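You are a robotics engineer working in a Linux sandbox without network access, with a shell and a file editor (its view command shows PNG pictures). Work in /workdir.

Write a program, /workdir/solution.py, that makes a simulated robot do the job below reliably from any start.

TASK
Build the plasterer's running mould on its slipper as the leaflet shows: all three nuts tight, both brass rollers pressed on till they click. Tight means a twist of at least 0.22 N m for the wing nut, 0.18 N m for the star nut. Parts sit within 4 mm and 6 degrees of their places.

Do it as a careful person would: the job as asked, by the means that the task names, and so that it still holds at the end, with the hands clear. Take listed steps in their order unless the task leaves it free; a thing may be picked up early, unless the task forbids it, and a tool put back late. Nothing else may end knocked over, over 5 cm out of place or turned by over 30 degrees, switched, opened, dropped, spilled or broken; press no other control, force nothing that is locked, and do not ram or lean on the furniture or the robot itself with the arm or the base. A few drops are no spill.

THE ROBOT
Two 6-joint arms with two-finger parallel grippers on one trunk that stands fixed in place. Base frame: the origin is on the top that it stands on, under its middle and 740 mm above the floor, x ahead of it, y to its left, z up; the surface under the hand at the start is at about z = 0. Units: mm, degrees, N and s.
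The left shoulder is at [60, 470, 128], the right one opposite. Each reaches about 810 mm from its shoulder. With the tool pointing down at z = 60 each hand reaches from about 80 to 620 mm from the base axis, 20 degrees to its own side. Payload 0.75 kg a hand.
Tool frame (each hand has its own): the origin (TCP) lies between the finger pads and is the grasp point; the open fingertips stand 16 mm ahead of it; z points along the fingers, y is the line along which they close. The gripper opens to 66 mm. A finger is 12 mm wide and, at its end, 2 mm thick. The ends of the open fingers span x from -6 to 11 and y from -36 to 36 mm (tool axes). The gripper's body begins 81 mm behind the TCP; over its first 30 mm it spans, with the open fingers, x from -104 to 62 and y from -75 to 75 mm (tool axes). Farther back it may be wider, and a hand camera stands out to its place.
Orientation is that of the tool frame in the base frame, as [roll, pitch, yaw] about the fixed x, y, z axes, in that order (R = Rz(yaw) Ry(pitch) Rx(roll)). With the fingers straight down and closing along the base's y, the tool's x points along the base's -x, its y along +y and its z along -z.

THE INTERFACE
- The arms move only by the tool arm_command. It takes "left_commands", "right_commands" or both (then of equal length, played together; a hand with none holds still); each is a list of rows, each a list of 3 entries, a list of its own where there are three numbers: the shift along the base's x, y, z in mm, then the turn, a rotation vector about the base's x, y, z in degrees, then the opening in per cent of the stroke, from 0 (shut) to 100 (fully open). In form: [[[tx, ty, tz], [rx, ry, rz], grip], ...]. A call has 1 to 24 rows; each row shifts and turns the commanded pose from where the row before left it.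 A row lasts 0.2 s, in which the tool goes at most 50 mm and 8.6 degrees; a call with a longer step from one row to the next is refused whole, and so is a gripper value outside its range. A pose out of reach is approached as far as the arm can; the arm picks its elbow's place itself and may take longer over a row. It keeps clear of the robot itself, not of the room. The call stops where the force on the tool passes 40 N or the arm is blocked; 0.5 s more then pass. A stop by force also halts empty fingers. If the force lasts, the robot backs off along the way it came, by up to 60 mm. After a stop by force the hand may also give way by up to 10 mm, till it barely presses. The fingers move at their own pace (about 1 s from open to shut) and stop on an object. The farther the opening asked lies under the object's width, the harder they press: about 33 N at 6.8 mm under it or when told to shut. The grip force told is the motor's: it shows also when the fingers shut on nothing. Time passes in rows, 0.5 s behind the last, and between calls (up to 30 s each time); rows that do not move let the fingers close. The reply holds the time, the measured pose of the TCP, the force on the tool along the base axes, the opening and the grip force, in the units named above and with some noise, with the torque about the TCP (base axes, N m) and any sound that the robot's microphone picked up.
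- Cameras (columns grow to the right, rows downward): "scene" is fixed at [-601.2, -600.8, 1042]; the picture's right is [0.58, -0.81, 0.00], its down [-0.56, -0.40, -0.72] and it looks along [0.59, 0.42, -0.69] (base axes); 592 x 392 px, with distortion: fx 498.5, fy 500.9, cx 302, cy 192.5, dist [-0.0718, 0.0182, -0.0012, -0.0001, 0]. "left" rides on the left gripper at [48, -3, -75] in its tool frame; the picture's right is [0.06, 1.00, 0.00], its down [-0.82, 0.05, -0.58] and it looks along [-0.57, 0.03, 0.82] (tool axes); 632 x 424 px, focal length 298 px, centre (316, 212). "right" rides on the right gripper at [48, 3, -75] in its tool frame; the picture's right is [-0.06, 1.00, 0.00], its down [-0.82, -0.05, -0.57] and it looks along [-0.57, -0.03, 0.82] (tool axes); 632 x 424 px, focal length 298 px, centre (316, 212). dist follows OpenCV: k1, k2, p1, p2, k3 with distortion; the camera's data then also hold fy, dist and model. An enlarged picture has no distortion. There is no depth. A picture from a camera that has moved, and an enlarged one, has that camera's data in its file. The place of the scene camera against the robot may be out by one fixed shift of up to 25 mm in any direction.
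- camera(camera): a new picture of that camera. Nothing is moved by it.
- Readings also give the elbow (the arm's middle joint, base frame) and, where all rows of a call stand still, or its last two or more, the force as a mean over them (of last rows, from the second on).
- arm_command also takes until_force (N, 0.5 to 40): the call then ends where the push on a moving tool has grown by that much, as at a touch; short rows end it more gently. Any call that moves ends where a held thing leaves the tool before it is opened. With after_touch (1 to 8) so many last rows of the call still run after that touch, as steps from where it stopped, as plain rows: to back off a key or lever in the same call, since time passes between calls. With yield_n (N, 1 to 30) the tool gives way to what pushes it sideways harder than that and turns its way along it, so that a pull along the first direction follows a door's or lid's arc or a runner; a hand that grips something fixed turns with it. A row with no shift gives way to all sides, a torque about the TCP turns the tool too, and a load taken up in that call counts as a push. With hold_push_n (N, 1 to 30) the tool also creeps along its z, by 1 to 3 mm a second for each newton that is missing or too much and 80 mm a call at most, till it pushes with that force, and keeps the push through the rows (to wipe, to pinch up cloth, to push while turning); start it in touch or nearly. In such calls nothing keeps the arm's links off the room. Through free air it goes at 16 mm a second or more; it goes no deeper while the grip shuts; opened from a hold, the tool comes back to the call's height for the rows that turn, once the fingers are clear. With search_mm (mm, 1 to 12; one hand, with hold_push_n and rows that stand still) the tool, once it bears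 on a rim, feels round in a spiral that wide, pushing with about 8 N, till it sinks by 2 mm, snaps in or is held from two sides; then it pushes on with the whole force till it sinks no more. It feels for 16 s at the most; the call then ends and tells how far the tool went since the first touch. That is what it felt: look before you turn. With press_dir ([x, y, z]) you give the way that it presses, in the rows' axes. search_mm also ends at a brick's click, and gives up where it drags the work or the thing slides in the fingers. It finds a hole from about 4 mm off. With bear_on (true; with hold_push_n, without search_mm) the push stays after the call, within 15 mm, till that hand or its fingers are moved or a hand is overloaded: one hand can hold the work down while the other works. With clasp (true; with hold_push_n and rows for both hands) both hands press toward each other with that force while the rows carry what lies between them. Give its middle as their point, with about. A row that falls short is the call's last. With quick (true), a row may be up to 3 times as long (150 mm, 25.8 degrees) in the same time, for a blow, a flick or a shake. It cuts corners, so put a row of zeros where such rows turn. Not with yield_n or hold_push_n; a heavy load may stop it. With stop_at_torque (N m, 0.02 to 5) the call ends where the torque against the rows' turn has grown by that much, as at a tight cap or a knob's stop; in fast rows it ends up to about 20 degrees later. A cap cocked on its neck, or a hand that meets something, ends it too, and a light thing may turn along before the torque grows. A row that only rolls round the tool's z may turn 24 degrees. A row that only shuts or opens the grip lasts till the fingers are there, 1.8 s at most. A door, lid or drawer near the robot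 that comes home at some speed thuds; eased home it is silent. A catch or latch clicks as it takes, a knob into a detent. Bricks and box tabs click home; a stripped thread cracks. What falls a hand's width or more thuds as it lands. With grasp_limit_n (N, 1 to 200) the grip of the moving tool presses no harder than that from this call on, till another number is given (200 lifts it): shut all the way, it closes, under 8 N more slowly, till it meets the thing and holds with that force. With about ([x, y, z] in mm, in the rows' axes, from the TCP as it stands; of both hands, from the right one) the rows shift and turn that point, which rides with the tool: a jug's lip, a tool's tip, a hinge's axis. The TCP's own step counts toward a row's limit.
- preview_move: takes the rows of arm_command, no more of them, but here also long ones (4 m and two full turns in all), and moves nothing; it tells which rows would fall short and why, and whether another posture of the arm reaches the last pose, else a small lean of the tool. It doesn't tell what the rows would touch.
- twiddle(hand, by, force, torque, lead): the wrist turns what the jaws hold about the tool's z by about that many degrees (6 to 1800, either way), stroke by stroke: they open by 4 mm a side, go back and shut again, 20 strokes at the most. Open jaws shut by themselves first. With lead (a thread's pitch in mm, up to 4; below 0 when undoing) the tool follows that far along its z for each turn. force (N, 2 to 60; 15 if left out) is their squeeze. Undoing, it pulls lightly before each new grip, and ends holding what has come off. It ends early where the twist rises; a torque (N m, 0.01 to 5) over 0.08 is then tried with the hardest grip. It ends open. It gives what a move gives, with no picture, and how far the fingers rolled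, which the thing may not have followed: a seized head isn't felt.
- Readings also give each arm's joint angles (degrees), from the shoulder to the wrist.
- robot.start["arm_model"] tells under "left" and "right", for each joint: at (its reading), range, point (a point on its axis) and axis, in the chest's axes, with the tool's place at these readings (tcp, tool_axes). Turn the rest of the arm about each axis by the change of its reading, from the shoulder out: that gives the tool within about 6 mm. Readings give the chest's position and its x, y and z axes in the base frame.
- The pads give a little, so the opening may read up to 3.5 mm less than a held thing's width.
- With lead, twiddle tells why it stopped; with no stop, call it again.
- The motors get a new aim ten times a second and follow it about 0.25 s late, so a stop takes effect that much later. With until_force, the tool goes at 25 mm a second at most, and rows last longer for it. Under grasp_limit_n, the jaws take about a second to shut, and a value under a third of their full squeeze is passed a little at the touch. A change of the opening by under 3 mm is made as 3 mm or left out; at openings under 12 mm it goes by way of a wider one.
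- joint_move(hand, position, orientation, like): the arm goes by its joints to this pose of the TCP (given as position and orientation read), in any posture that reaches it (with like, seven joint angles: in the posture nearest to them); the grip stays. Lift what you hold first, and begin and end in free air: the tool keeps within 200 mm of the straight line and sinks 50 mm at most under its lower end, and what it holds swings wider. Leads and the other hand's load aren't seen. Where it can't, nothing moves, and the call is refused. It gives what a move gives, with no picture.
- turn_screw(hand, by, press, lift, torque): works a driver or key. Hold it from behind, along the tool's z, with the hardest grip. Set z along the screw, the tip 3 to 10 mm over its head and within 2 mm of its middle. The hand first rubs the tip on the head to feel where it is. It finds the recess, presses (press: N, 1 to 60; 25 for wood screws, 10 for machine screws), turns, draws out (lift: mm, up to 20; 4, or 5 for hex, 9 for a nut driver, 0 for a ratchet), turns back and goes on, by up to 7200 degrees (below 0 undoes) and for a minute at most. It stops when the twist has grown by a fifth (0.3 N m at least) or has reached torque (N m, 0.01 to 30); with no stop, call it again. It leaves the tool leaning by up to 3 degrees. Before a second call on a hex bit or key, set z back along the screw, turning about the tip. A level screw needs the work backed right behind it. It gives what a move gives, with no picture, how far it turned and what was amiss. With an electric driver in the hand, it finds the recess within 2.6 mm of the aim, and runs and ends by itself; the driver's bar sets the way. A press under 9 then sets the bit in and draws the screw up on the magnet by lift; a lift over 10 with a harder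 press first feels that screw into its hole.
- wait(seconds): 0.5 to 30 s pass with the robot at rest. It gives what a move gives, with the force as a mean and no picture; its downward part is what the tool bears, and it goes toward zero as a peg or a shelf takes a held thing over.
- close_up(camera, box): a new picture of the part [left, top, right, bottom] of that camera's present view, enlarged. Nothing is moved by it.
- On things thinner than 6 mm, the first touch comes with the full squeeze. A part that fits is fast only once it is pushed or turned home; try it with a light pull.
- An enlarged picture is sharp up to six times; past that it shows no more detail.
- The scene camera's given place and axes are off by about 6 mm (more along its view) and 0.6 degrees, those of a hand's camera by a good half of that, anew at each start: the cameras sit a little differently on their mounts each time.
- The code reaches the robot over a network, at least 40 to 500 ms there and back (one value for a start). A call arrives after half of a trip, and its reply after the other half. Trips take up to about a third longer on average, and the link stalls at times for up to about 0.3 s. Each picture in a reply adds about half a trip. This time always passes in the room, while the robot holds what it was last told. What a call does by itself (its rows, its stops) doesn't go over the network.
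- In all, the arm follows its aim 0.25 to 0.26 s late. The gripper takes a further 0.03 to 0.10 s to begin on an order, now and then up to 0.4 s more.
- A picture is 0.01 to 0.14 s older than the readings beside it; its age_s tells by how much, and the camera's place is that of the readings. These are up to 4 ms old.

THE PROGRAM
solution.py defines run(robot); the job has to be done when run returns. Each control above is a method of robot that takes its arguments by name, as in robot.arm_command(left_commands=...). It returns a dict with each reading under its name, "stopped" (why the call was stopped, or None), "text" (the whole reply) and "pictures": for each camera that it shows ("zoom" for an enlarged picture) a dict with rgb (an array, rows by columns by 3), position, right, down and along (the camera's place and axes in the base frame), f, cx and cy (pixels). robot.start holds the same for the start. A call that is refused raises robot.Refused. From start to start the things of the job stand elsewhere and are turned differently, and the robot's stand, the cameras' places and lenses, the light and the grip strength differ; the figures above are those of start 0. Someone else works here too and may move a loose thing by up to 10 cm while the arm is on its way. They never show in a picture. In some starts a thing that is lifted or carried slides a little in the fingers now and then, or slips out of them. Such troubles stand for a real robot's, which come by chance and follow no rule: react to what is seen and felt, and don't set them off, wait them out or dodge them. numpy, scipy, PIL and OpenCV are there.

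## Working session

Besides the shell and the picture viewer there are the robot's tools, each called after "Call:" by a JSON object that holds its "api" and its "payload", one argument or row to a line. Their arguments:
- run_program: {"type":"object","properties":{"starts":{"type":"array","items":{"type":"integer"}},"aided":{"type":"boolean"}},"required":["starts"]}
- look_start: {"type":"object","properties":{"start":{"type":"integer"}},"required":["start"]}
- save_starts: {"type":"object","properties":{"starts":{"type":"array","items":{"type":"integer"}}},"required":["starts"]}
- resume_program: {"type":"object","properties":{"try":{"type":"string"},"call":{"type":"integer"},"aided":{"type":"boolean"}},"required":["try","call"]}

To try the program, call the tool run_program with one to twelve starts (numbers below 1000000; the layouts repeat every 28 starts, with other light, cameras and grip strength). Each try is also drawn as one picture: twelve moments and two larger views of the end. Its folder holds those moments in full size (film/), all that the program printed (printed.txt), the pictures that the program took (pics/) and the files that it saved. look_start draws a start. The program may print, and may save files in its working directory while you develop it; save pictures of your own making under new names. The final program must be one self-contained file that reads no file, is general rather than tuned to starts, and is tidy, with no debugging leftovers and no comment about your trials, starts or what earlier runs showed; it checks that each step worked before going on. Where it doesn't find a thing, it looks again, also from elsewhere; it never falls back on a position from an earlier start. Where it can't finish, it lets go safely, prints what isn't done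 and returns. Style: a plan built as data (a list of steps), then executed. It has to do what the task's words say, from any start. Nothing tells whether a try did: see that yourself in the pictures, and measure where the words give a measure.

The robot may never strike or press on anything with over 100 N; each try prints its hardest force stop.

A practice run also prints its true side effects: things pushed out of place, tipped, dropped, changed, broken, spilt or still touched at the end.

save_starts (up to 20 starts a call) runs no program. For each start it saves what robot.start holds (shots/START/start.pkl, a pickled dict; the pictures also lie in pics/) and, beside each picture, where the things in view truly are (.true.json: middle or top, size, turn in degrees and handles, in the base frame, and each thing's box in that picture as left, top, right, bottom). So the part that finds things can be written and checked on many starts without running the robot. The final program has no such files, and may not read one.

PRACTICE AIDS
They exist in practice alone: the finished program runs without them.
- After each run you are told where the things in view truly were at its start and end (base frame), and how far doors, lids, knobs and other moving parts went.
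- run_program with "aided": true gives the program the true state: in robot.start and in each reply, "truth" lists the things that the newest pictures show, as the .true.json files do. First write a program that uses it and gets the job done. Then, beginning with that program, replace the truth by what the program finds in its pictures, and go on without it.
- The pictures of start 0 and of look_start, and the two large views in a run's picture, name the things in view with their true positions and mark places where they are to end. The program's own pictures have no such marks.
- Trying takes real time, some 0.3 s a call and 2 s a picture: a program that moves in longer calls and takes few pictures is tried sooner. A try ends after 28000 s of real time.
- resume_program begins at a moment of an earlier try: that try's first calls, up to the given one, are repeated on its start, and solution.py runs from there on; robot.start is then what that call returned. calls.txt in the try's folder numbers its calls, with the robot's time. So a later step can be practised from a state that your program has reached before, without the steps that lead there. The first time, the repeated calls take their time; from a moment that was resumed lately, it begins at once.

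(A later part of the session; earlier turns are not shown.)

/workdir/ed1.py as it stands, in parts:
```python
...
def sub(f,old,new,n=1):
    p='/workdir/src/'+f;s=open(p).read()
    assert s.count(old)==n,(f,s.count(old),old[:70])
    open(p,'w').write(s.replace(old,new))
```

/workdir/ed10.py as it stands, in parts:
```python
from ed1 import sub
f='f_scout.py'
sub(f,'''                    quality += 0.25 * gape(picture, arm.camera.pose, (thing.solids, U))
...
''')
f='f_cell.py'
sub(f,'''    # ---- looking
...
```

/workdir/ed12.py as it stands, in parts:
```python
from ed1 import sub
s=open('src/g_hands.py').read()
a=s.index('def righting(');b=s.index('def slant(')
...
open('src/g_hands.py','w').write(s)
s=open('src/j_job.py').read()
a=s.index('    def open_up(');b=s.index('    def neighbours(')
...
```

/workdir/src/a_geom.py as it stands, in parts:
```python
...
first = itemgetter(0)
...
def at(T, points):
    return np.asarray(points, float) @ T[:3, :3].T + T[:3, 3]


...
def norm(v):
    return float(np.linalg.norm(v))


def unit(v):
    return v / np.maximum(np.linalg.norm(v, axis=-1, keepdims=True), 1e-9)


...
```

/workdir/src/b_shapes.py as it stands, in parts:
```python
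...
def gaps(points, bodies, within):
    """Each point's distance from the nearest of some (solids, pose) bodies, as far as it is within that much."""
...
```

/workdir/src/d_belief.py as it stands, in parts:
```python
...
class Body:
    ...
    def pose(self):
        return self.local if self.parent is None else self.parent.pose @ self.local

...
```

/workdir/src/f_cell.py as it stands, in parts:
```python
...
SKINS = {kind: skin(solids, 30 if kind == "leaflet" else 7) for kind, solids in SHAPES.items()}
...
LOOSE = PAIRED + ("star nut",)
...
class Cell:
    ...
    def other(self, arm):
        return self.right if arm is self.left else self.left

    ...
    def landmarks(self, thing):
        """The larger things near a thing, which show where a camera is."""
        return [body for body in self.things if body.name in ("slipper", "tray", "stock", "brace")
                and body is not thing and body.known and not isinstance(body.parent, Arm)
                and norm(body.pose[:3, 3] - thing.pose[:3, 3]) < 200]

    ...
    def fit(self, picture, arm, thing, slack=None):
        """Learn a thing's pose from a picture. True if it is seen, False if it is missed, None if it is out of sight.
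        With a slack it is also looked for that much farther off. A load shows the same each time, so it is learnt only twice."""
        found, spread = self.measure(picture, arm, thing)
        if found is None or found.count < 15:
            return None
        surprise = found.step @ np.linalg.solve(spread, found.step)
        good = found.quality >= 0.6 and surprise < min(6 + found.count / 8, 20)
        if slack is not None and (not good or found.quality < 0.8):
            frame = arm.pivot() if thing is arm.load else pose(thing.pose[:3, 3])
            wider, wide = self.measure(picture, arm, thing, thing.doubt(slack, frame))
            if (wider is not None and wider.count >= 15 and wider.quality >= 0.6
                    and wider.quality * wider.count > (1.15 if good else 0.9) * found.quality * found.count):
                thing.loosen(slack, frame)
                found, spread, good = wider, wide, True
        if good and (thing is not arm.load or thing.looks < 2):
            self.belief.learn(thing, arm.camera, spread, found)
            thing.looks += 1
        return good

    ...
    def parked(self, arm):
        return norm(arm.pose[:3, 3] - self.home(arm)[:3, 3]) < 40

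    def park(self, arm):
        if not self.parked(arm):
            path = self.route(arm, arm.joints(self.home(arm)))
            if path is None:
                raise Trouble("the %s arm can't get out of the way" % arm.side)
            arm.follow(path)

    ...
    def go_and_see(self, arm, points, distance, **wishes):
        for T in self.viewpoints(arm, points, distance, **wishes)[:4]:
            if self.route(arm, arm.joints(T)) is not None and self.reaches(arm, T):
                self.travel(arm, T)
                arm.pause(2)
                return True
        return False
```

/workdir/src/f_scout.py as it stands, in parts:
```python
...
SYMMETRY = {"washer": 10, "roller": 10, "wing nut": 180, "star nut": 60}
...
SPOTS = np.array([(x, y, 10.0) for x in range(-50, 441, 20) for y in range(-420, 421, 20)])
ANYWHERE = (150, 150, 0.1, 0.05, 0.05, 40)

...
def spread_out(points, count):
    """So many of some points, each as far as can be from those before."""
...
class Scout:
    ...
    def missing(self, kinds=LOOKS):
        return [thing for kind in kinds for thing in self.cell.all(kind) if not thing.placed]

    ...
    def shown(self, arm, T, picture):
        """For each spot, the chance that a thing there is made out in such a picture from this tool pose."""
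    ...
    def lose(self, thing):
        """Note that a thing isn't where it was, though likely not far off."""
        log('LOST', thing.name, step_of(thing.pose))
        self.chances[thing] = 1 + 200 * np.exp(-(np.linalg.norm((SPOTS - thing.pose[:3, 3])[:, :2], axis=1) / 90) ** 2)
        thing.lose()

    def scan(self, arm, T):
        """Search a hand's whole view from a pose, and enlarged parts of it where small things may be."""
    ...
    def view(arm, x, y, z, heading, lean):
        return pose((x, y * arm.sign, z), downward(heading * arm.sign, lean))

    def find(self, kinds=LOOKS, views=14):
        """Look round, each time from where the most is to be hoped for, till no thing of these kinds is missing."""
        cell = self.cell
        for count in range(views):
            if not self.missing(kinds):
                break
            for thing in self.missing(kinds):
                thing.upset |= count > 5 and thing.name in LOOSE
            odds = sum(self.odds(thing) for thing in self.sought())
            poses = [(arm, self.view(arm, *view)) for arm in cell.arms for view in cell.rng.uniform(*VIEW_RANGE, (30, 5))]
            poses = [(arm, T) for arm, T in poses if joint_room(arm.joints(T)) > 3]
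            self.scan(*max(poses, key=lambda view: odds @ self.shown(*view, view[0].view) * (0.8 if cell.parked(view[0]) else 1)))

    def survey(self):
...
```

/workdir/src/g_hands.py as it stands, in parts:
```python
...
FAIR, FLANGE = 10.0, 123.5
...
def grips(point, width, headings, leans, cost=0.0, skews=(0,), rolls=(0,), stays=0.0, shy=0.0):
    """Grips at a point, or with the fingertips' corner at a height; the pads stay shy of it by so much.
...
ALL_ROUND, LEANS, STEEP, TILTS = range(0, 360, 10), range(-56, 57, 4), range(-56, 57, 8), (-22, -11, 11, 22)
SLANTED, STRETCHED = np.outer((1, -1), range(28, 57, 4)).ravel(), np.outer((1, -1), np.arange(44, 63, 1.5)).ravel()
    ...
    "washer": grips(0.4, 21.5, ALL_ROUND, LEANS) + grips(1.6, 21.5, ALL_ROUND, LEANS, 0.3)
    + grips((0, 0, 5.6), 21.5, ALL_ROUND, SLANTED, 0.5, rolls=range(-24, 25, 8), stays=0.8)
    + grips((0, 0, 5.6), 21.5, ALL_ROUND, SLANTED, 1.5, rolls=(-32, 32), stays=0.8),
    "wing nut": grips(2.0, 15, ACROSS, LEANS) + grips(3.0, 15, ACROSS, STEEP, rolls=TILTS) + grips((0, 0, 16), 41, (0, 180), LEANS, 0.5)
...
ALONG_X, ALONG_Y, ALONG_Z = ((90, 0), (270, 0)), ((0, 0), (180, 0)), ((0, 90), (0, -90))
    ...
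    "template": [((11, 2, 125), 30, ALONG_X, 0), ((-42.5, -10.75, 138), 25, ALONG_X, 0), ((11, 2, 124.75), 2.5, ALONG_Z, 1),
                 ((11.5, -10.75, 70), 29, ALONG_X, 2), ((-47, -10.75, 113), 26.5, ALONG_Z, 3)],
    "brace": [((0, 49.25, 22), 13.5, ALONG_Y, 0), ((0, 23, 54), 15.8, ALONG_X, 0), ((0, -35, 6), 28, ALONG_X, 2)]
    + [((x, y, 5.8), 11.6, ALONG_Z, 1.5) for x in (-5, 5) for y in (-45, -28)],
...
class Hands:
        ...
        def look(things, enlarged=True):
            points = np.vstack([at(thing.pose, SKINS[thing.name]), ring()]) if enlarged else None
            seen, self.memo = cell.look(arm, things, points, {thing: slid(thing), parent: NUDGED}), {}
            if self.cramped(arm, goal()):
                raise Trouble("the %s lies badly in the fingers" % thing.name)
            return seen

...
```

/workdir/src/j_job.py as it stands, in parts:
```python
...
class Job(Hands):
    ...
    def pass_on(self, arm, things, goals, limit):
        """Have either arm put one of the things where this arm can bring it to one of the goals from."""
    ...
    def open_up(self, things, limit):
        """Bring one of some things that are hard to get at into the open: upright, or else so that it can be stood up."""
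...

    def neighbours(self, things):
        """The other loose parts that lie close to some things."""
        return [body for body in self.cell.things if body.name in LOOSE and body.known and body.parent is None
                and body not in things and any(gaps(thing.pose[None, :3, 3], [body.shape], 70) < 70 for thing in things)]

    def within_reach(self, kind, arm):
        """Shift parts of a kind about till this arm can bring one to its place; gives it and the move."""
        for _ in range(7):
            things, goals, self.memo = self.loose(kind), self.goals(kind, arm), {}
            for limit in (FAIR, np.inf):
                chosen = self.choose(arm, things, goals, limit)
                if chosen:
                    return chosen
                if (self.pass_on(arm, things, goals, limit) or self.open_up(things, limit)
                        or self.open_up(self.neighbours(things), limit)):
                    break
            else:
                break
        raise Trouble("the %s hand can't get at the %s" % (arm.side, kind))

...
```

View /workdir/v/a.png

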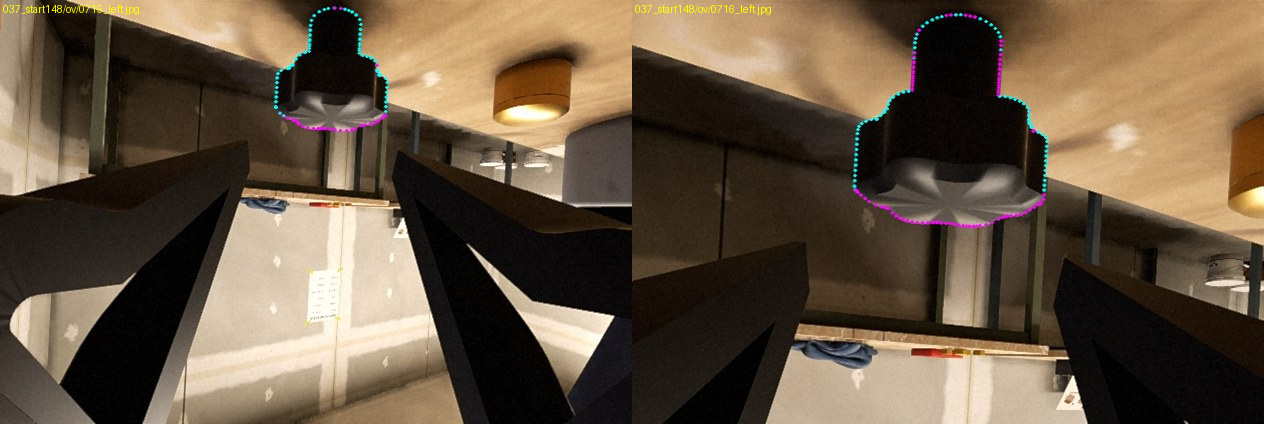

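```bash
cd /workdir && cat src/b_shapes.py && cat devhooks.py | head -80 && cat exp6.py
```

```text
# ---------------------------------------------------------------- the things' shapes

BENCH, WOOD, PALE, STEEL, ZINC, GREEN, BRASS, BLACK, HOLE, ROBOT, PAPER, GLINT = range(12)
BLUNT, SHARP, LIDS = range(3)


class Solid:
    """A convex solid between two rings of corners. It shows no edges, all, or only those of its lids."""

    def __init__(self, low, high, stuff, sharp=SHARP):
        low, high = np.array(low, float), np.array(high, float)
        n = len(low)
        self.corners = np.vstack([low, high])
        self.stuff, self.sharp = stuff, sharp
        self.middle = self.corners.mean(0)
        self.low, self.high = self.corners.min(0), self.corners.max(0)
        self.radius = np.linalg.norm(self.corners - self.middle, axis=1).max()
        low2, high2 = np.roll(low, -1, 0), np.roll(high, -1, 0)
        normals = unit(np.vstack([np.cross(low, low2).sum(0), np.cross(high, high2).sum(0),
                                  np.cross(high2 - low, high - low2)]))
        spots = np.vstack([low.mean(0), high.mean(0), (low + low2 + high + high2) / 4])
        self.normals = normals * np.sign(((spots - self.middle) * normals).sum(1))[:, None]
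        self.offsets = (self.normals * spots).sum(1)
        i = np.arange(n)
        j = (i + 1) % n
        self.ends = np.vstack([np.c_[i, j], np.c_[i + n, j + n], np.c_[j, j + n]])
        self.faces = np.vstack([np.c_[0 * i, i + 2], np.c_[0 * i + 1, i + 2], np.c_[i + 2, j + 2]])
        self.creased = (self.normals[self.faces[:, 0]] * self.normals[self.faces[:, 1]]).sum(1) < 0.6

    def hit(self, eye, rays):
        """How far along each ray it is met (inf where missed), and on which face."""
        towards = rays @ self.normals.T
        towards[np.abs(towards) < 1e-9] = 1e-9
        t = (self.offsets - self.normals @ eye) / towards
        entering = np.where(towards < 0, t, -np.inf)
        face, near = entering.argmax(1), entering.max(1)
        met = (near < np.where(towards > 0, t, np.inf).min(1)) & (near > 0)
        return np.where(met, near, np.inf), face


def prism(outline, axis, low, high, stuff, sharp=SHARP):
    return Solid(np.insert(np.array(outline, float), axis, low, 1),
                 np.insert(np.array(outline, float), axis, high, 1), stuff, sharp)


def box(xs, ys, zs, stuff, sharp=SHARP):
    return prism([(xs[0], ys[0]), (xs[1], ys[0]), (xs[1], ys[1]), (xs[0], ys[1])], 2, *zs, stuff, sharp)


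def post(x, y, zs, radius, stuff, top_radius=None, sides=20, sharp=SHARP):
    a = np.arange(sides) * 2 * np.pi / sides
    ring = np.c_[np.cos(a), np.sin(a), 0 * a] * (1 + 3.3 / sides ** 2)
    return Solid(ring * radius + (x, y, zs[0]), ring * (top_radius or radius) + (x, y, zs[1]), stuff, sharp)


def disc(x, y, z, radius, stuff=HOLE):
    """A patch on a face: a dark hole, or bare metal that glints."""
    return post(x, y, (z - 0.02, z + 0.02), radius, stuff, sharp=LIDS)


def pin(x, y, zs, radius, stuff, chamfer=1.3):
    neck = zs[1] - chamfer
    return [post(x, y, (zs[0], neck), radius, stuff, sharp=BLUNT),
            post(x, y, (neck, zs[1]), radius, stuff, radius - chamfer, sharp=BLUNT),
            disc(x, y, zs[1], radius - chamfer, GLINT if stuff == STEEL else stuff)]


def profile(levels, back, ys, stuff):
    """A plate with a straight back edge; levels are (z, x) points up its moulded front edge."""
    return [prism([(x0, z0), (back, z0), (back, z1), (x1, z1)], 1, *ys, stuff)
            for (z0, x0), (z1, x1) in zip(levels, levels[1:]) if z1 > z0]


def slipper_shape(L=140, W=58, H=22, mx=25.4, my=9.4, mc=0, sx=42, sy=107, sr=4, sh=53, dy=43.8, dr=4, dh=38, px=-50,
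                  py=115, pr=4, ph=34.5):
    solids = [box((-W, W), (-L, L), (0, H), WOOD), box((mc - mx, mc + mx), (-my, my), (H - 0.02, H + 0.02), HOLE, LIDS)]
    for s in (1, -1):
        solids += pin(sx, s * sy, (H, sh), sr, STEEL, 0.95) + pin(sx, s * dy, (H, dh), dr, PALE)
        solids += pin(px, s * py, (H, ph), pr, STEEL)
    return solids


def stock_shape(L=55, T=9, H=124.5, sx=12, sr=3.0, sh=140, tx=25, td=18, a=17.2, b=-36, c=27.5, d=82.3, e=102.3):
    levels = [(0, -L), (a, -L), (a, b), (c, b), (29, -26), (36, -14), (48, -5), (61, -1), (d, 0), (d, -14),
              (93, -17), (101, -27), (e, -37), (e, -L), (H, -L)]
    return (profile(levels, L, (-T, T), WOOD) + [box((-tx, tx), (-T, T), (2 - td, 0), WOOD), box((2 - tx, tx - 2), (2 - T, T - 2), (-td, 2 - td), WOOD, BLUNT)]
            + pin(sx, 0, (H, sh), sr, STEEL, 0.9))


def template_shape(f=-55, k=26, y0=-12, y1=-9.5, z0=0, H=126, tb=-30, th=149, fx=-4, fy=9, hx=12, hr=4, d=79.7, e=99.5,
                   ft=2.5):
    levels = [(z0, f), (16, f), (16, -40), (26, -40), (28, -28), (34, -17), (46, -8), (60, -4), (d, -3), (d, -17),
              (91, -21), (98, -29), (e, -39), (e, f), (H, f)]
    return (profile(levels, k, (y0, y1), ZINC) + [box((f, tb), (y0, y1), (H, th), ZINC),
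            box((fx, k), (y1, fy), (H - ft, H), ZINC), disc(hx, 0, H, hr)])


def brace_shape(L=56, W=14, F=11.6, T=7.9, H=95, U=42.5, a=-15.6, b=3.6, c=68, d=94.9, h1=22.1, h2=-41.1, hr=4.5):
    return [box((-W, W), (-L, L), (0, F), WOOD), box((-T, T), (U, L), (F, H), WOOD),
            prism([(a, F), (b, F), (U, c), (U, d)], 0, -T, T, WOOD), disc(0, h1, F, hr), disc(0, h2, F, hr)]


def washer_shape(r=11.25, h=5, hr=5.0):
    return [post(0, 0, (0, h), r, STEEL, sides=24, sharp=LIDS), disc(0, 0, h, hr, GLINT), disc(0, 0, 0, hr, GLINT)]


def wing_shape(r=7.94, rb=7.74, h=11.1, hr=4.3, t=1.9, w=21.07, top=22.8, a=12.6, b=19.24, c=18.63, d=13.74, e=21.8, f=0.8, g=11.5, w2=20.87):
    outline = np.array([(6.6, f), (w2, d), (w, c), (b, top), (a, e), (6.6, g)])
    return [post(0, 0, (0, h), rb, STEEL, r, sides=24), disc(0, 0, h, hr, GLINT)] + [
        prism(outline * (s, 1), 0, -t, t, STEEL) for s in (1, -1)]


def star_shape(r=7.7, neck=14.5, h=17.0, t=27.3, top=29.0, c=11.25, l=5.75, core=14.35, k=14.5):
    knob = [post(c * np.cos(a), c * np.sin(a), (h, t), l, BLACK, sides=14) for a in np.radians(np.arange(0, 360, 60))]
    knob += [post(0, 0, (h, t), core, BLACK)]
    rims = [solid.corners[len(solid.corners) // 2:] for solid in knob]
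    return (knob + [Solid(rim, rim * (k / 17, k / 17, top / t), BLACK) for rim in rims]
            + [post(0, 0, (0, neck), r, BLACK), post(0, 0, (neck, h), r, BLACK, core), disc(0, 0, 0, 4.0)])


def roller_shape(r=12, h=15.8, top=17.8, tr=8):
    return [post(0, 0, (0, h), r, BRASS, sides=28), post(0, 0, (h, top), r, BRASS, tr, sides=28), disc(0, 0, 0, 4.6)]


def tray_shape(W=60, L=75, H=8, px=-28, py=40, pr=7.5, ph=18, qr=3, qh=24):
    solids = [box((-W, W), (-L, L), (0, H), GREEN)]
    for s in (1, -1):
        solids += [post(px, s * py, (H, ph), pr, GREEN, sharp=BLUNT)] + pin(px, s * py, (ph, qh), qr, STEEL)
    return solids


def socket_shape():
    """The block that the stock stands in, in the stock's frame."""
    return [box((-60, 60), (-30, 30), (-22, 0), GREEN)]


def hanger_shape():
    """The stand that the template hangs on, in the template's frame."""
    return [box((-30, 50), (-30, 30), (-14, -6), GREEN), box((-60, 32.6), (-22, -6), (-14, -1.5), GREEN),
            box((-4, 26), (-9, 9), (-6, 123.5), GREEN)] + pin(12, 0, (123.5, 133), 2.7, STEEL)


def leaflet_shape():
    return [prism([(-96, 0), (-93, 0), (60, 263), (57, 265)], 1, -210, 210, PAPER),
            prism([(-93, 0), (96, 0), (60, 263)], 1, -205, 205, PAPER, BLUNT)]


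def trunk_shape():
    solids = [post(0, 0, (0, 80), 48, ROBOT, sides=12, sharp=BLUNT), post(-8, 0, (80, 700), 28, ROBOT, sides=8, sharp=BLUNT)]
    for y in (470, -470):
        solids += [post(60, y, (0, 14), 104, ROBOT, sides=8, sharp=BLUNT),
                   post(60, y, (14, 150), 58, ROBOT, sides=12, sharp=BLUNT),
                   box((-125, 0), (y - 45, y + 45), (0, 75), ROBOT, BLUNT)]
    return solids


def finger_shape(opening):
    """Both fingers in the tool's frame."""
    solids = []
    for side in (1, -1):
        rings = [[(x, side * (opening / 2 + y), z) for x, y in ((x0, y0), (x1, y0), (x1, y1), (x0, y1))]
                 for x0, x1, y0, y1, z in ((-1.84, 8.15, 0, 1.37, 15.5), (-20.2, 18.35, 5.1, 23.5, -35),
                                           (-24, 27, 4, 27, -43), (-28, 30, 4, 28, -58), (-22, 22, 4, 24, -78))]
        solids += [Solid(a, b, ROBOT, BLUNT if k else SHARP) for k, (a, b) in enumerate(zip(rings, rings[1:]))]
    return solids


HAND = [box((-30, 30), (-75, 75), (-104, -78), ROBOT, BLUNT), box((28, 63), (-18, 18), (-100, -66), ROBOT, BLUNT),
        prism([(-30, -112), (-72, -92), (-104, -104), (-98, -142), (-30, -140)], 1, -24, 24, ROBOT, BLUNT),
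        box((-30, 30), (-30, 30), (-225, -104), ROBOT, BLUNT)]
LINK = [box((-25, 320), (-27, 27), (-27, 27), ROBOT, BLUNT)]


def skin(solids, spacing):
    """Points all over the surfaces of some solids."""
    def divide(a, b):
        return np.linspace(a, b, int(np.linalg.norm(b - a, axis=-1).max() / spacing) + 2)

    points = []
    for solid in solids:
        rings = solid.corners.reshape(2, -1, 3)
        rims = np.concatenate([divide(rings[:, k - 1], rings[:, k])[1:] for k in range(rings.shape[1])])
        middles = rings.mean(1)
        points += [divide(rims[:, 0], rims[:, 1])] + [divide(rims[:, k], 0 * rims[:, k] + middles[k]) for k in (0, 1)]
    points = np.vstack([p.reshape(-1, 3) for p in points])
    return points[np.unique(np.floor(points / (0.5 * spacing)), axis=0, return_index=True)[1]]


def gaps(points, bodies, within):
    """Each point's distance from the nearest of some (solids, pose) bodies, as far as it is within that much."""
    gap, columns = np.full(len(points), float(within)), np.ascontiguousarray(points.T)
    if not len(points):
        return gap
    middle, half = (columns.max(1) + columns.min(1)) / 2, np.ptp(columns, axis=1) / 2
    for solids, T in bodies:
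        low, high = np.array([solid.low for solid in solids]), np.array([solid.high for solid in solids])
        centre, reach = (middle - T[:3, 3]) @ T[:3, :3], half @ np.abs(T[:3, :3]) + within
        touched = np.flatnonzero(((centre + reach > low) & (centre - reach < high)).all(1))
        if not len(touched):
            continue
        local, low, high = T[:3, :3].T @ (columns - T[:3, 3:]), low[touched, :, None], high[touched, :, None]
        close = np.flatnonzero(((local > low.min(0) - within) & (local < high.max(0) + within)).all(0))
        local = np.take(local, close, 1)
        for solid, below, above in zip([solids[k] for k in touched], low, high) if len(close) else ():
            boxed = np.sqrt((np.maximum(np.maximum(below - local, local - above), 0) ** 2).sum(0))
            near = np.flatnonzero(boxed < within)
            if len(near) and solid.stuff not in (HOLE, GLINT):
                planes = (solid.normals @ np.take(local, near, 1) - solid.offsets[:, None]).max(0)
                gap[close[near]] = np.minimum(gap[close[near]], np.where(planes > 0, np.maximum(planes, boxed[near]), planes))
    return gap


# ================================================================ development only
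import pickle, time, sys, os, traceback
from PIL import Image
np.set_printoptions(precision=2, suppress=True, linewidth=200)
LOGF = open('log.txt', 'w')
STATE = dict(calls=0, pic=0, time=0.0, truth=None, fits=[])
def log(*a):
    print('[%d %.0fs]' % (STATE['calls'], STATE['time']), *a, file=LOGF, flush=True)
class Counted:
    def __init__(s, r): s.r = r; s.start = r.start; s.Refused = r.Refused
    def __getattr__(s, n):
        f = getattr(s.r, n)
        def g(**k):
            STATE['calls'] += 1
            t0 = time.time(); r = f(**k); STATE['in_' + n] = STATE.get('in_' + n, 0) + time.time() - t0; STATE['time'] = r.get('time', STATE['time'])
            if r.get('truth'): STATE['truth'] = r['truth']
            if r.get('pictures'): STATE['pic'] = STATE['calls']; STATE['raw'] = list(r['pictures'].values())[0]
            extra = {a: b for a, b in k.items() if 'commands' not in a}
            if n not in ('camera', 'close_up', 'preview_move'):
                lines = [l for l in r['text'].split('\n') if l and not l.startswith(('left_', 'right_', 'left joints', 'right joints', 'time', 'chest', 'truth', 'stops so far', 'stopped in'))]
                if r['stopped'] or lines or (extra and n != 'wait'): log(n, extra, 'stopped:', r['stopped'], ' | '.join(lines)[:400])
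            if n == 'preview_move' and 'short' in r['text']: log('preview', r['text'][:60])
            return r
        return g
_measure = Cell.measure
def measure(self, picture, arm, thing, *a, **k):
    found, spread = _measure(self, picture, arm, thing, *a, **k)
    if found is not None and not k:
        log('  fit', STATE['pic'], arm.side, thing.name, 'q %.2f n %d' % (found.quality, found.count), 'step', found.step, 'sd', np.sqrt(np.diag(spread)))
        others = self.around(arm, thing) + ([] if thing is arm.fingers else [arm.fingers.shape])
        T = thing.pose @ nudge(found.step)
        o = Outline(picture, arm.camera.pose, (thing.solids, T), others, 5)
        os.makedirs('ov', exist_ok=True)
        if not hasattr(picture, 'ov'): picture.ov = picture.rgb.copy()
        if len(o.points):
            off, w = find_edges(picture, o, 3)
            for p, a, b in zip(o.pixels, off, w):
                cv2.circle(picture.ov, tuple(int(v) for v in np.round(p * 8)), 7, (0, 255, 255) if b > .25 and abs(a) < 1.2 else (255, 0, 255), -1, cv2.LINE_AA, 3)
        Image.fromarray(picture.ov).save('ov/%04d_%s.jpg' % (STATE['pic'], arm.side), quality=88)
        STATE['fits'].append(dict(pic=STATE['pic'], side=arm.side, kind=thing.name, T=T, cam=arm.camera.pose, q=found.quality, opening=arm.opening, tool=arm.pose,
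                                  others=[(t.name, t.pose) for t in self.things if t.known and t is not thing], arm2=(self.other(arm).opening, self.other(arm).links(self.other(arm).q))))
    return found, spread
Cell.measure = measure
_follow = Arm.follow
def follow(self, path, pace=30.0, free=True, **o):
    q0, a0, sag = self.q.copy(), self.aim.copy(), self.doubt.copy()
    r = _follow(self, path, pace, free, **o)
    STATE.setdefault('moves', []).append(dict(call=STATE['calls'], side=self.side, q0=q0, a0=a0, sag=sag, path=np.array(path), aim=self.aim.copy(), q=self.q.copy(), free=free, load=self.load and self.load.name, stopped=r['stopped'], force=r[self.side + '_force']))
    return r
Arm.follow = follow
def from_truth(cell, truth):
    used = []
    def place(kind, T, sd=(3, 3, .1, .05, .05, 1.5)):
        t = [t for t in cell.all(kind) if t not in used][0]; used.append(t); t.put(None, T, sd)
    place('tray', flat(40, -300), (1, 1, .1, .05, .05, .3)); place('socket', flat(215, 195, 22), (1, 1, .1, .05, .05, .3)); place('hanger', flat(175, 315, 14), (1, 1, .1, .05, .05, .3))
    place('stock', flat(215, 195, 22), (1, 1, .5, .5, .3, .5)); place('template', flat(175, 315, 14), (1, 1, .5, .5, .5, 1))
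    for t in truth:
        n = t['name']; x, y, z = t['centre']; h = t['yaw'] + 90
        for kind in ('slipper', 'brace', 'roller', 'leaflet'):
            if kind in n: place(kind, flat(x, y, 0, h), (1, 1, .1, .05, .05, .7))
        if 'star' in n: place('star nut', flat(x, y, 0, h), (1, 1, .1, .05, .05, 3))
        if 'wing' in n: place('wing nut', flat(x, y, 8, h), (1, 1, .1, .05, .05, 2))
        if 'washer' in n:
            peg = np.array([12, -260 if y > -300 else -340]); d = unit(np.r_[peg - (x, y), 0.])
            place('washer', pose((x, y, z - .5), turn(np.cross(d, Z) * t['tilt'])) @ pose((0, 0, -2.5)), (1, 1, .5, .05 + t['tilt'] / 8, .05 + t['tilt'] / 8, .1))
def checkpoint(obj, name):
    cell = obj if isinstance(obj, Cell) else obj.cell
    r = cell.robot; cell.robot = None
    pickle.dump((obj, STATE['calls']), open('ck_%04d.pkl' % STATE['calls'], 'wb')); cell.robot = r
    log('CHECKPOINT', name)
def restore(robot, path):
    obj, STATE['calls'] = pickle.load(open(path, 'rb'))
    cell = obj if isinstance(obj, Cell) else obj.cell
    cell.robot = robot
    for t in cell.things: t.solids = SHAPES[t.name]
    for t in cell.belief.members:
        if 'known' in t.__dict__: t.placed = t.__dict__.pop('known')
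    for a in cell.arms: a.fingers.solids = finger_shape(a.opening)
def run(robot):
    robot=Counted(robot);t0=time.time()
    if robot.start['time']>0:
        def far(p):
            c=pickle.load(open(p,'rb'))[0].cell
            return sum(norm((a.read-reading(robot.start,a.side))[:3,3]) for a in c.arms)
        J=restore(robot,min(open('/workdir/resume.txt').read().split(),key=far))
    else:
        J=Job(Cell(robot));J.n=0
    try:
        stop=J.n+1 if robot.start['time']>0 and os.path.exists('/workdir/one.txt') else len(PLAN)
        while J.n<stop:
            log('STEP',J.n,*PLAN[J.n],'real %.0f'%(time.time()-t0))
            if not J.attempt(*PLAN[J.n]): print('FAILED',PLAN[J.n]);break
            J.n+=1;J.memo={};checkpoint(J,J.n)
    except Exception: log(traceback.format_exc());print(traceback.format_exc()[-400:])
    finish();print('step',J.n,'real %.0f'%(time.time()-t0),'sim %.0f'%STATE['time'])
```

```bash
cd /workdir && cat > ed13.py <<'EOF'
from ed1 import sub
sub('g_hands.py','''    + grips((0, 0, 5.6), 21.5, ALL_ROUND, SLANTED, 0.5, rolls=range(-24, 25, 8), stays=0.8)
    + grips((0, 0, 5.6), 21.5, ALL_ROUND, SLANTED, 1.5, rolls=(-32, 32), stays=0.8),''',
'''    + [grip for height, cost, rolls in ((5.6, 0.5, (-8, 0, 8)), (5.6, 2.0, (-24, -16, 16, 24)), (3.3, 0.5, (-24, -16, 16, 24)), (3.3, 1.5, (-32, 32)))
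       for grip in grips((0, 0, height), 21.5, ALL_ROUND, SLANTED, cost, rolls=rolls, stays=0.8)],''')
sub('g_hands.py','''((11.5, -10.75, 70), 29, ALONG_X, 2), ((-47, -10.75, 113), 26.5, ALONG_Z, 3)],''',
'''((11.5, -10.75, 70), 29, ALONG_X, 2), ((-47, -10.75, 113), 26.5, ALONG_Z, 3)]
    + [((11.5, y, 70), 29, ALONG_X, 4) for y in (-15.4, -6.1)],''')
sub('f_cell.py','''        good = found.quality >= 0.6 and surprise''','''        least = 0.53 if thing.name == "star nut" else 0.6
        good = found.quality >= least and surprise''')
sub('f_cell.py','''wider.count >= 15 and wider.quality >= 0.6''','''wider.count >= 15 and wider.quality >= least''')
sub('j_job.py','''    def neighbours(self, things):
        """The other loose parts that lie close to some things."""
        return [body for body in self.cell.things if body.name in LOOSE and body.known and body.parent is None
                and body not in things and any(gaps(thing.pose[None, :3, 3], [body.shape], 70) < 70 for thing in things)]
''','''    def neighbours(self, things, within):
        """The other loose parts that lie close to some things, the closest first."""
        middles = np.array([at(thing.pose, SKINS[thing.name].mean(0)) for thing in things])
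        away = {body: gaps(middles, [body.shape], within).min() for body in self.cell.things
                if body.name in LOOSE and body.known and body.parent is None and body not in things}
        return sorted((body for body in away if away[body] < within), key=away.get)
''')
sub('j_job.py','''            for limit in (FAIR, np.inf):
                chosen''','''            for limit, within in ((FAIR, 70), (np.inf, 140)):
                chosen''')
sub('j_job.py','''                if (self.pass_on(arm, things, goals, limit) or self.open_up(things, limit)
                        or self.open_up(self.neighbours(things), limit)):''','''                if self.pass_on(arm, things, goals, limit) or self.open_up(things + self.neighbours(things, within), limit):''')
sub('f_scout.py','''            self.scan(*max(poses, key=lambda view: odds @ self.shown(*view, view[0].view) * (0.8 if cell.parked(view[0]) else 1)))
''','''            arm, T = max(poses, key=lambda view: odds @ self.shown(*view, view[0].view) * (0.8 if cell.parked(view[0]) else 1))
            doubtful = [thing for thing in self.missing() if thing.upset]
            self.scan(arm, T)
            for thing in doubtful:
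                if thing.known:
                    self.check(arm, thing)

    def check(self, arm, thing):
        """Look at a thing that may have fallen from a second side, and drop it if it doesn't show there."""
        cell, points = self.cell, at(thing.pose, SKINS[thing.name])
        here, distance = unit(points.mean(0) - arm.camera.pose[:3, 3]), 170 if thing.name in SYMMETRY else 230
        for hand in sorted(cell.arms, key=lambda hand: norm(hand.shoulder - points.mean(0))):
            cell.park(cell.other(hand))
            if hand.load is None and cell.go_and_see(hand, spread_out(points, 12), distance, liking=lambda ray: -abs(ray @ here - 0.6)):
                cell.look(hand, cell.landmarks(thing))
                if cell.look(hand, [thing], points, {thing: PROPPED})[thing] is False:
                    self.lose(thing)
                return
''')
sub('f_scout.py','''ANYWHERE = (150, 150, 0.1, 0.05, 0.05, 40)''','''ANYWHERE, PROPPED = (150, 150, 0.1, 0.05, 0.05, 40), (4, 4, 4, 5, 5, 5)''')
EOF
python3 ed13.py && ./mk.sh devhooks.py exp6.py && cat dry.py | head -70; cat src/d_belief.py
```

```text
# dry run of the plan with an ideal robot and no pictures: dry.py layout... (>=100: random layouts)
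exec(open('off.py').read())
import time,traceback,copy
src=open('/workdir/devhooks.py').read();exec(src[src.index('def from_truth'):src.index('def checkpoint')],globals())
V=os.environ.get('V')
def log(*a):
    if V or a[0] in('move','shift','drag','TROUBLE','press','window'):
        if a[0]=='move': OUT.append('%s %.1f'%(a[1][:4],a[3]))
        elif a[0]=='shift': OUT.append('[%s %s>%d,%d,%d %.1f]'%(a[1][0],a[2][:4],*a[3],a[5]))
        elif a[0]=='drag': OUT.append('[DRAG %d,%d>%d,%d>%d,%d %.0f %.1f]'%(*a[1][:2],*a[2][:2],*a[3][:2],a[4],a[5]))
        elif a[0]=='TROUBLE': OUT.append('!!%s'%a[1])
        elif a[0]=='press': OUT.append('press %.1f'%a[1][0])
        elif a[0]=='window': OUT.append('w%d'%(a[2]-a[1]))
        if V: print(*a)
class Refused(Exception): pass
LIM=float(os.environ.get('LIM',5.5))
_s=open('t33.py').read();exec(_s[_s.index('Ts,op='):_s.index("if __name__")].replace(';print((al/np.diag(Ki)).std())',''))
NP=[0]
def reaches(s,a,T,m=1.5):
    q=a.joints(T);sp=a.spare(q,a.opening)
    if sp>16.5+m: return True
    NP[0]+=1
    if a.side=='right':
        U=forward(sh,q)[0];f,r=feat(U,a.opening);k=np.exp(-((F-f)**2).sum(-1)/2/l**2)*400
        if np.sqrt(max(400-k@Ki@k,0))<6 and U[2,3]<45: return margin(U,a.opening)>m
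    return sp>LIM+m-1.5
Cell.reaches=reaches
Cell.look=lambda s,arm,things,points=None,slacks={}: {t:True for t in things if t.known}
Cell.fit=lambda *a,**k: True
Scout.find=lambda s,*a,**k: [setattr(t,"placed",True) for t in s.cell.things if t.upset]
Scout.survey=lambda s: [s.cell.park(a) for a in s.cell.arms]
def follow(s,path,pace=30,free=True,**o):
    s.q=np.array(path[-1]);s.aim=s.q.copy();s.read=forward(s.shoulder,s.q)[0];return {'stopped':None,'text':'snap',s.side+'_force':[0,0,0]}
Arm.follow=follow
Arm.pause=lambda s,*a,**k: {'stopped':None,'text':'',s.side+'_torque':[0,0,.6]}
def set_grip(s,w,**k):
    s.grip=w;s.opening=w or getattr(s,'expect',0);s.expect=0;s.fingers.solids=finger_shape(s.opening)
Arm.set_grip=set_grip
def roll(s,by,rate=0,**k):
    s.follow([s.q+np.eye(6)[5]*(2 if k else by)]);return dict(stopped=True)
Arm.roll=roll
_ap=Hands.approach
def ap(s,arm,thing,local,opening):
    _ap(s,arm,thing,local,opening);arm.expect=[g.width for g in GRIPS[thing.name]+RIGHTING.get(thing.name,[]) if g.pose is local][0] if opening else 0
Hands.approach=ap
_t=Job.tighten
def tighten(s,kind,arm):
    n=s.fitted[kind,arm.sign];n.local[2,3]=THREADS[kind].bottom;_t(s,kind,arm)
Job.tighten=tighten
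TR=[json.load(open(f'/workdir/shots/{s}/pics/000_scene.true.json'))['things'] for s in range(14)]
for s in range(14):
    for k in ('left','right'):
        for t in json.load(open(f'/workdir/shots/{s}/pics/000_{k}.true.json'))['things']:
            if not any(u['name']==t['name'] and u['centre']==t['centre'] for u in TR[s]): TR[s].append(t)
    if sum('washer' in t['name'] for t in TR[s])<2: TR[s].append(dict(name='washer',centre=[12,-340,21],yaw=0,tilt=0))
print=lambda *a,_p=print,**k: None if len(a)==1 and not V else _p(*a,**k)
def layout(s):
    class Rb: start=pickle.load(open(f'/workdir/shots/0/start.pkl','rb'))
    Rb.Refused=Refused
    r=np.random.default_rng(s)
    while True:
        c=Cell(Rb)
        if s<100: from_truth(c,TR[s]);return c
        d=[]
        for names in (('slipper',),('leaflet',),('brace',),('washer',),('wing',),('roller',),('star',)):
            d+=[copy.deepcopy(t) for t in TR[r.integers(14)] if any(n in t['name'] for n in names)]
        for t in d:
            if 'washer' in t['name']:
                if t['centre'][2]<20:
                    peg=np.array([12,-260 if t['centre'][1]>-300 else -340]);v=np.array(t['centre'][:2])-peg;a=r.uniform(0,6.28)


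# ---------------------------------------------------------------- what is known

class Belief:
    """One Gaussian estimate of the arms' errors, the cameras' mounts and the things' poses."""

    def __init__(self):
        self.cov, self.members = np.zeros((0, 0)), []

    def enrol(self, member, spreads):
        self.members.append(member)
        self.cov = block_diag(self.cov, np.diag(np.square(spreads)))
        return slice(len(self.cov) - len(spreads), len(self.cov))

    def between(self, body, frame):
        """How the unknowns move a body against a frame, as steps in the body's own axes."""
        return np.linalg.solve(twists(body.pose), body.rows() - (0 if frame is None else frame.rows()))

    def spread(self, body, frame, play=(0.12, 0.12, 0.12, 0.06, 0.06, 0.06)):
        rows = self.between(body, frame)
        return rows @ self.cov @ rows.T + np.diag(np.square(play))

    def learn(self, body, frame, spread, found):
        """Take in a match of the body against the frame, in rounds, since the step may be a large one."""
        rows = self.between(body, frame)
        play = spread - rows @ self.cov @ rows.T
        step = (spread - play) @ np.linalg.solve(np.eye(6) + found.weight @ spread, found.pull)
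        wanted = inv(frame.pose) @ body.pose @ nudge(step)
        miss = step + play @ np.linalg.solve(np.eye(6) + found.weight @ spread, found.pull)
        for _ in range(3):
            change = self.cov @ rows.T @ np.linalg.solve(rows @ self.cov @ rows.T + play, miss)
            for member in self.members:
                member.correct(change[member.slots])
            rows, miss = self.between(body, frame), step_of(inv(body.pose) @ frame.pose @ wanted)
        lever = self.cov @ rows.T
        self.cov -= lever @ np.linalg.solve(np.eye(6) + found.weight @ (rows @ lever + play), found.weight) @ lever.T
        self.cov = (self.cov + self.cov.T) / 2


class Body:
    """Solids that rest on the bench (no parent), on another body or in a hand."""

    def __init__(self, belief, name, solids):
        self.belief, self.name, self.solids = belief, name, solids
        self.parent, self.local, self.placed = None, np.eye(4), False
        self.looks, self.upset = 0, False
        self.slots = belief.enrol(self, np.zeros(6))

    @property
    def known(self):
        return self.placed and getattr(self.parent, "known", True)

    @property
    def pose(self):
        return self.local if self.parent is None else self.parent.pose @ self.local

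    @property
    def shape(self):
        return self.solids, self.pose

    def rows(self):
        rows = np.zeros((6, len(self.belief.cov))) if self.parent is None else self.parent.rows()
        rows[:, self.slots] += twists(self.pose)
        return rows

    def correct(self, step):
        """Go by a screw motion, and leave the doubt about the pose as it was for the parent."""
        change = pose(turn(step[3:] / 2) @ step[:3], turn(step[3:]))
        self.local = self.local @ change
        carry, cov = np.linalg.solve(twists(change), twists(np.eye(4))), self.belief.cov
        cov[self.slots] = carry @ cov[self.slots]
        cov[:, self.slots] = cov[:, self.slots] @ carry.T

    def put(self, parent, T, spreads, frame=None):
        """Start afresh from this pose, unsure by the spreads along and about a frame's axes."""
        self.parent, self.placed = parent, True
        self.local = T if parent is None else inv(parent.pose) @ T
        self.belief.cov[self.slots] = self.belief.cov[:, self.slots] = 0
        self.loosen(spreads, frame)

    def lose(self):
        """Keep its pose only as a hint of where to look for it."""
        self.put(None, self.pose, np.zeros(6))
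        self.placed = False

    def doubt(self, spreads, frame=None):
        """The covariance, in its own axes, of spreads along and about a frame's axes."""
        root = np.diag(np.array(spreads, float))
        if frame is not None:
            root = np.linalg.solve(twists(self.pose), twists(frame) @ root)
        return root @ root.T

    def loosen(self, spreads, frame=None):
        self.belief.cov[self.slots, self.slots] += self.doubt(spreads, frame)
        self.looks = 0
```

```bash
cd /workdir && (python3 dry.py 0 6 7 > d1.txt 2>&1 & python3 dry.py 9 12 3 > d2.txt 2>&1; wait; cat d1.txt d2.txt)
```

```text
0 39s np 398 [r brac>198,71,22 3.1] stoc 2.5 brac 2.5 brac 2.6 wash 5.1 [r wash>250,-4,146 8.4] wash 2.8 wing 3.1 w192 [r wing>250,-4,146 3.2] wing 2.6 w192 temp 2.7 star 6.2 w336 roll 3.0 press 1.3 [l roll>250,-4,146 4.0] roll 2.6 press 1.3
6 33s np 235 nt:leaflet [l brac>198,71,22 5.1] stoc 2.5 brac 2.5 brac 2.6 wash 3.7 [r wash>250,-4,146 9.7] wash 2.8 wing 2.9 w192 [r wing>250,-4,146 3.1] wing 2.6 w192 temp 2.7 star 8.2 w336 roll 3.2 press 1.3 [l roll>250,-4,146 4.4] roll 2.7 press 1.3
7 53s np 404 [r brac>198,71,22 2.9] stoc 2.5 brac 2.7 brac 2.6 wash 8.3 [DRAG 12,-279>16,-283>38,-296 12 3.5] [r wash>250,-4,146 3.8] wash 2.8 wing 3.1 w192 [r wing>250,-4,146 4.4] wing 2.6 w192 temp 2.7 star 3.1 w336 roll 2.7 press 1.3 [l roll>250,-4,146 5.5] roll 2.6 press 1.3
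9 33s np 256 [r brac>198,72,22 2.9] stoc 2.5 brac 2.5 brac 2.6 wash 3.3 [r wash>250,-3,146 8.2] wash 2.8 wing 3.0 w192 [r wing>250,-3,146 4.4] wing 2.6 w192 temp 2.7 star 6.3 w336 roll 2.8 press 1.3 [l roll>250,-3,146 3.9] roll 2.6 press 1.3
12 31s np 215 [r brac>198,68,22 2.9] stoc 2.5 brac 2.5 brac 2.6 wash 3.6 [r wash>250,-7,146 8.2] wash 2.8 wing 2.9 w192 [r wing>250,-7,146 3.7] wing 2.6 w192 temp 2.7 star 4.1 w336 roll 2.9 press 1.3 [l roll>250,-7,146 4.2] roll 2.6 press 1.3
3 50s np 246 [r brac>198,72,22 2.9] stoc 2.5 brac 2.5 brac 2.6 wash 3.7 [DRAG 29,-340>29,-316>34,-307 12 4.2] [r wash>250,-3,146 4.3] wash 2.8 wing 3.1 w192 [r wing>250,-3,146 4.8] wing 2.6 w192 temp 2.7 star 3.3 w336 roll 2.7 press 1.3 [l roll>250,-3,146 4.4] roll 2.7 press 1.3
```

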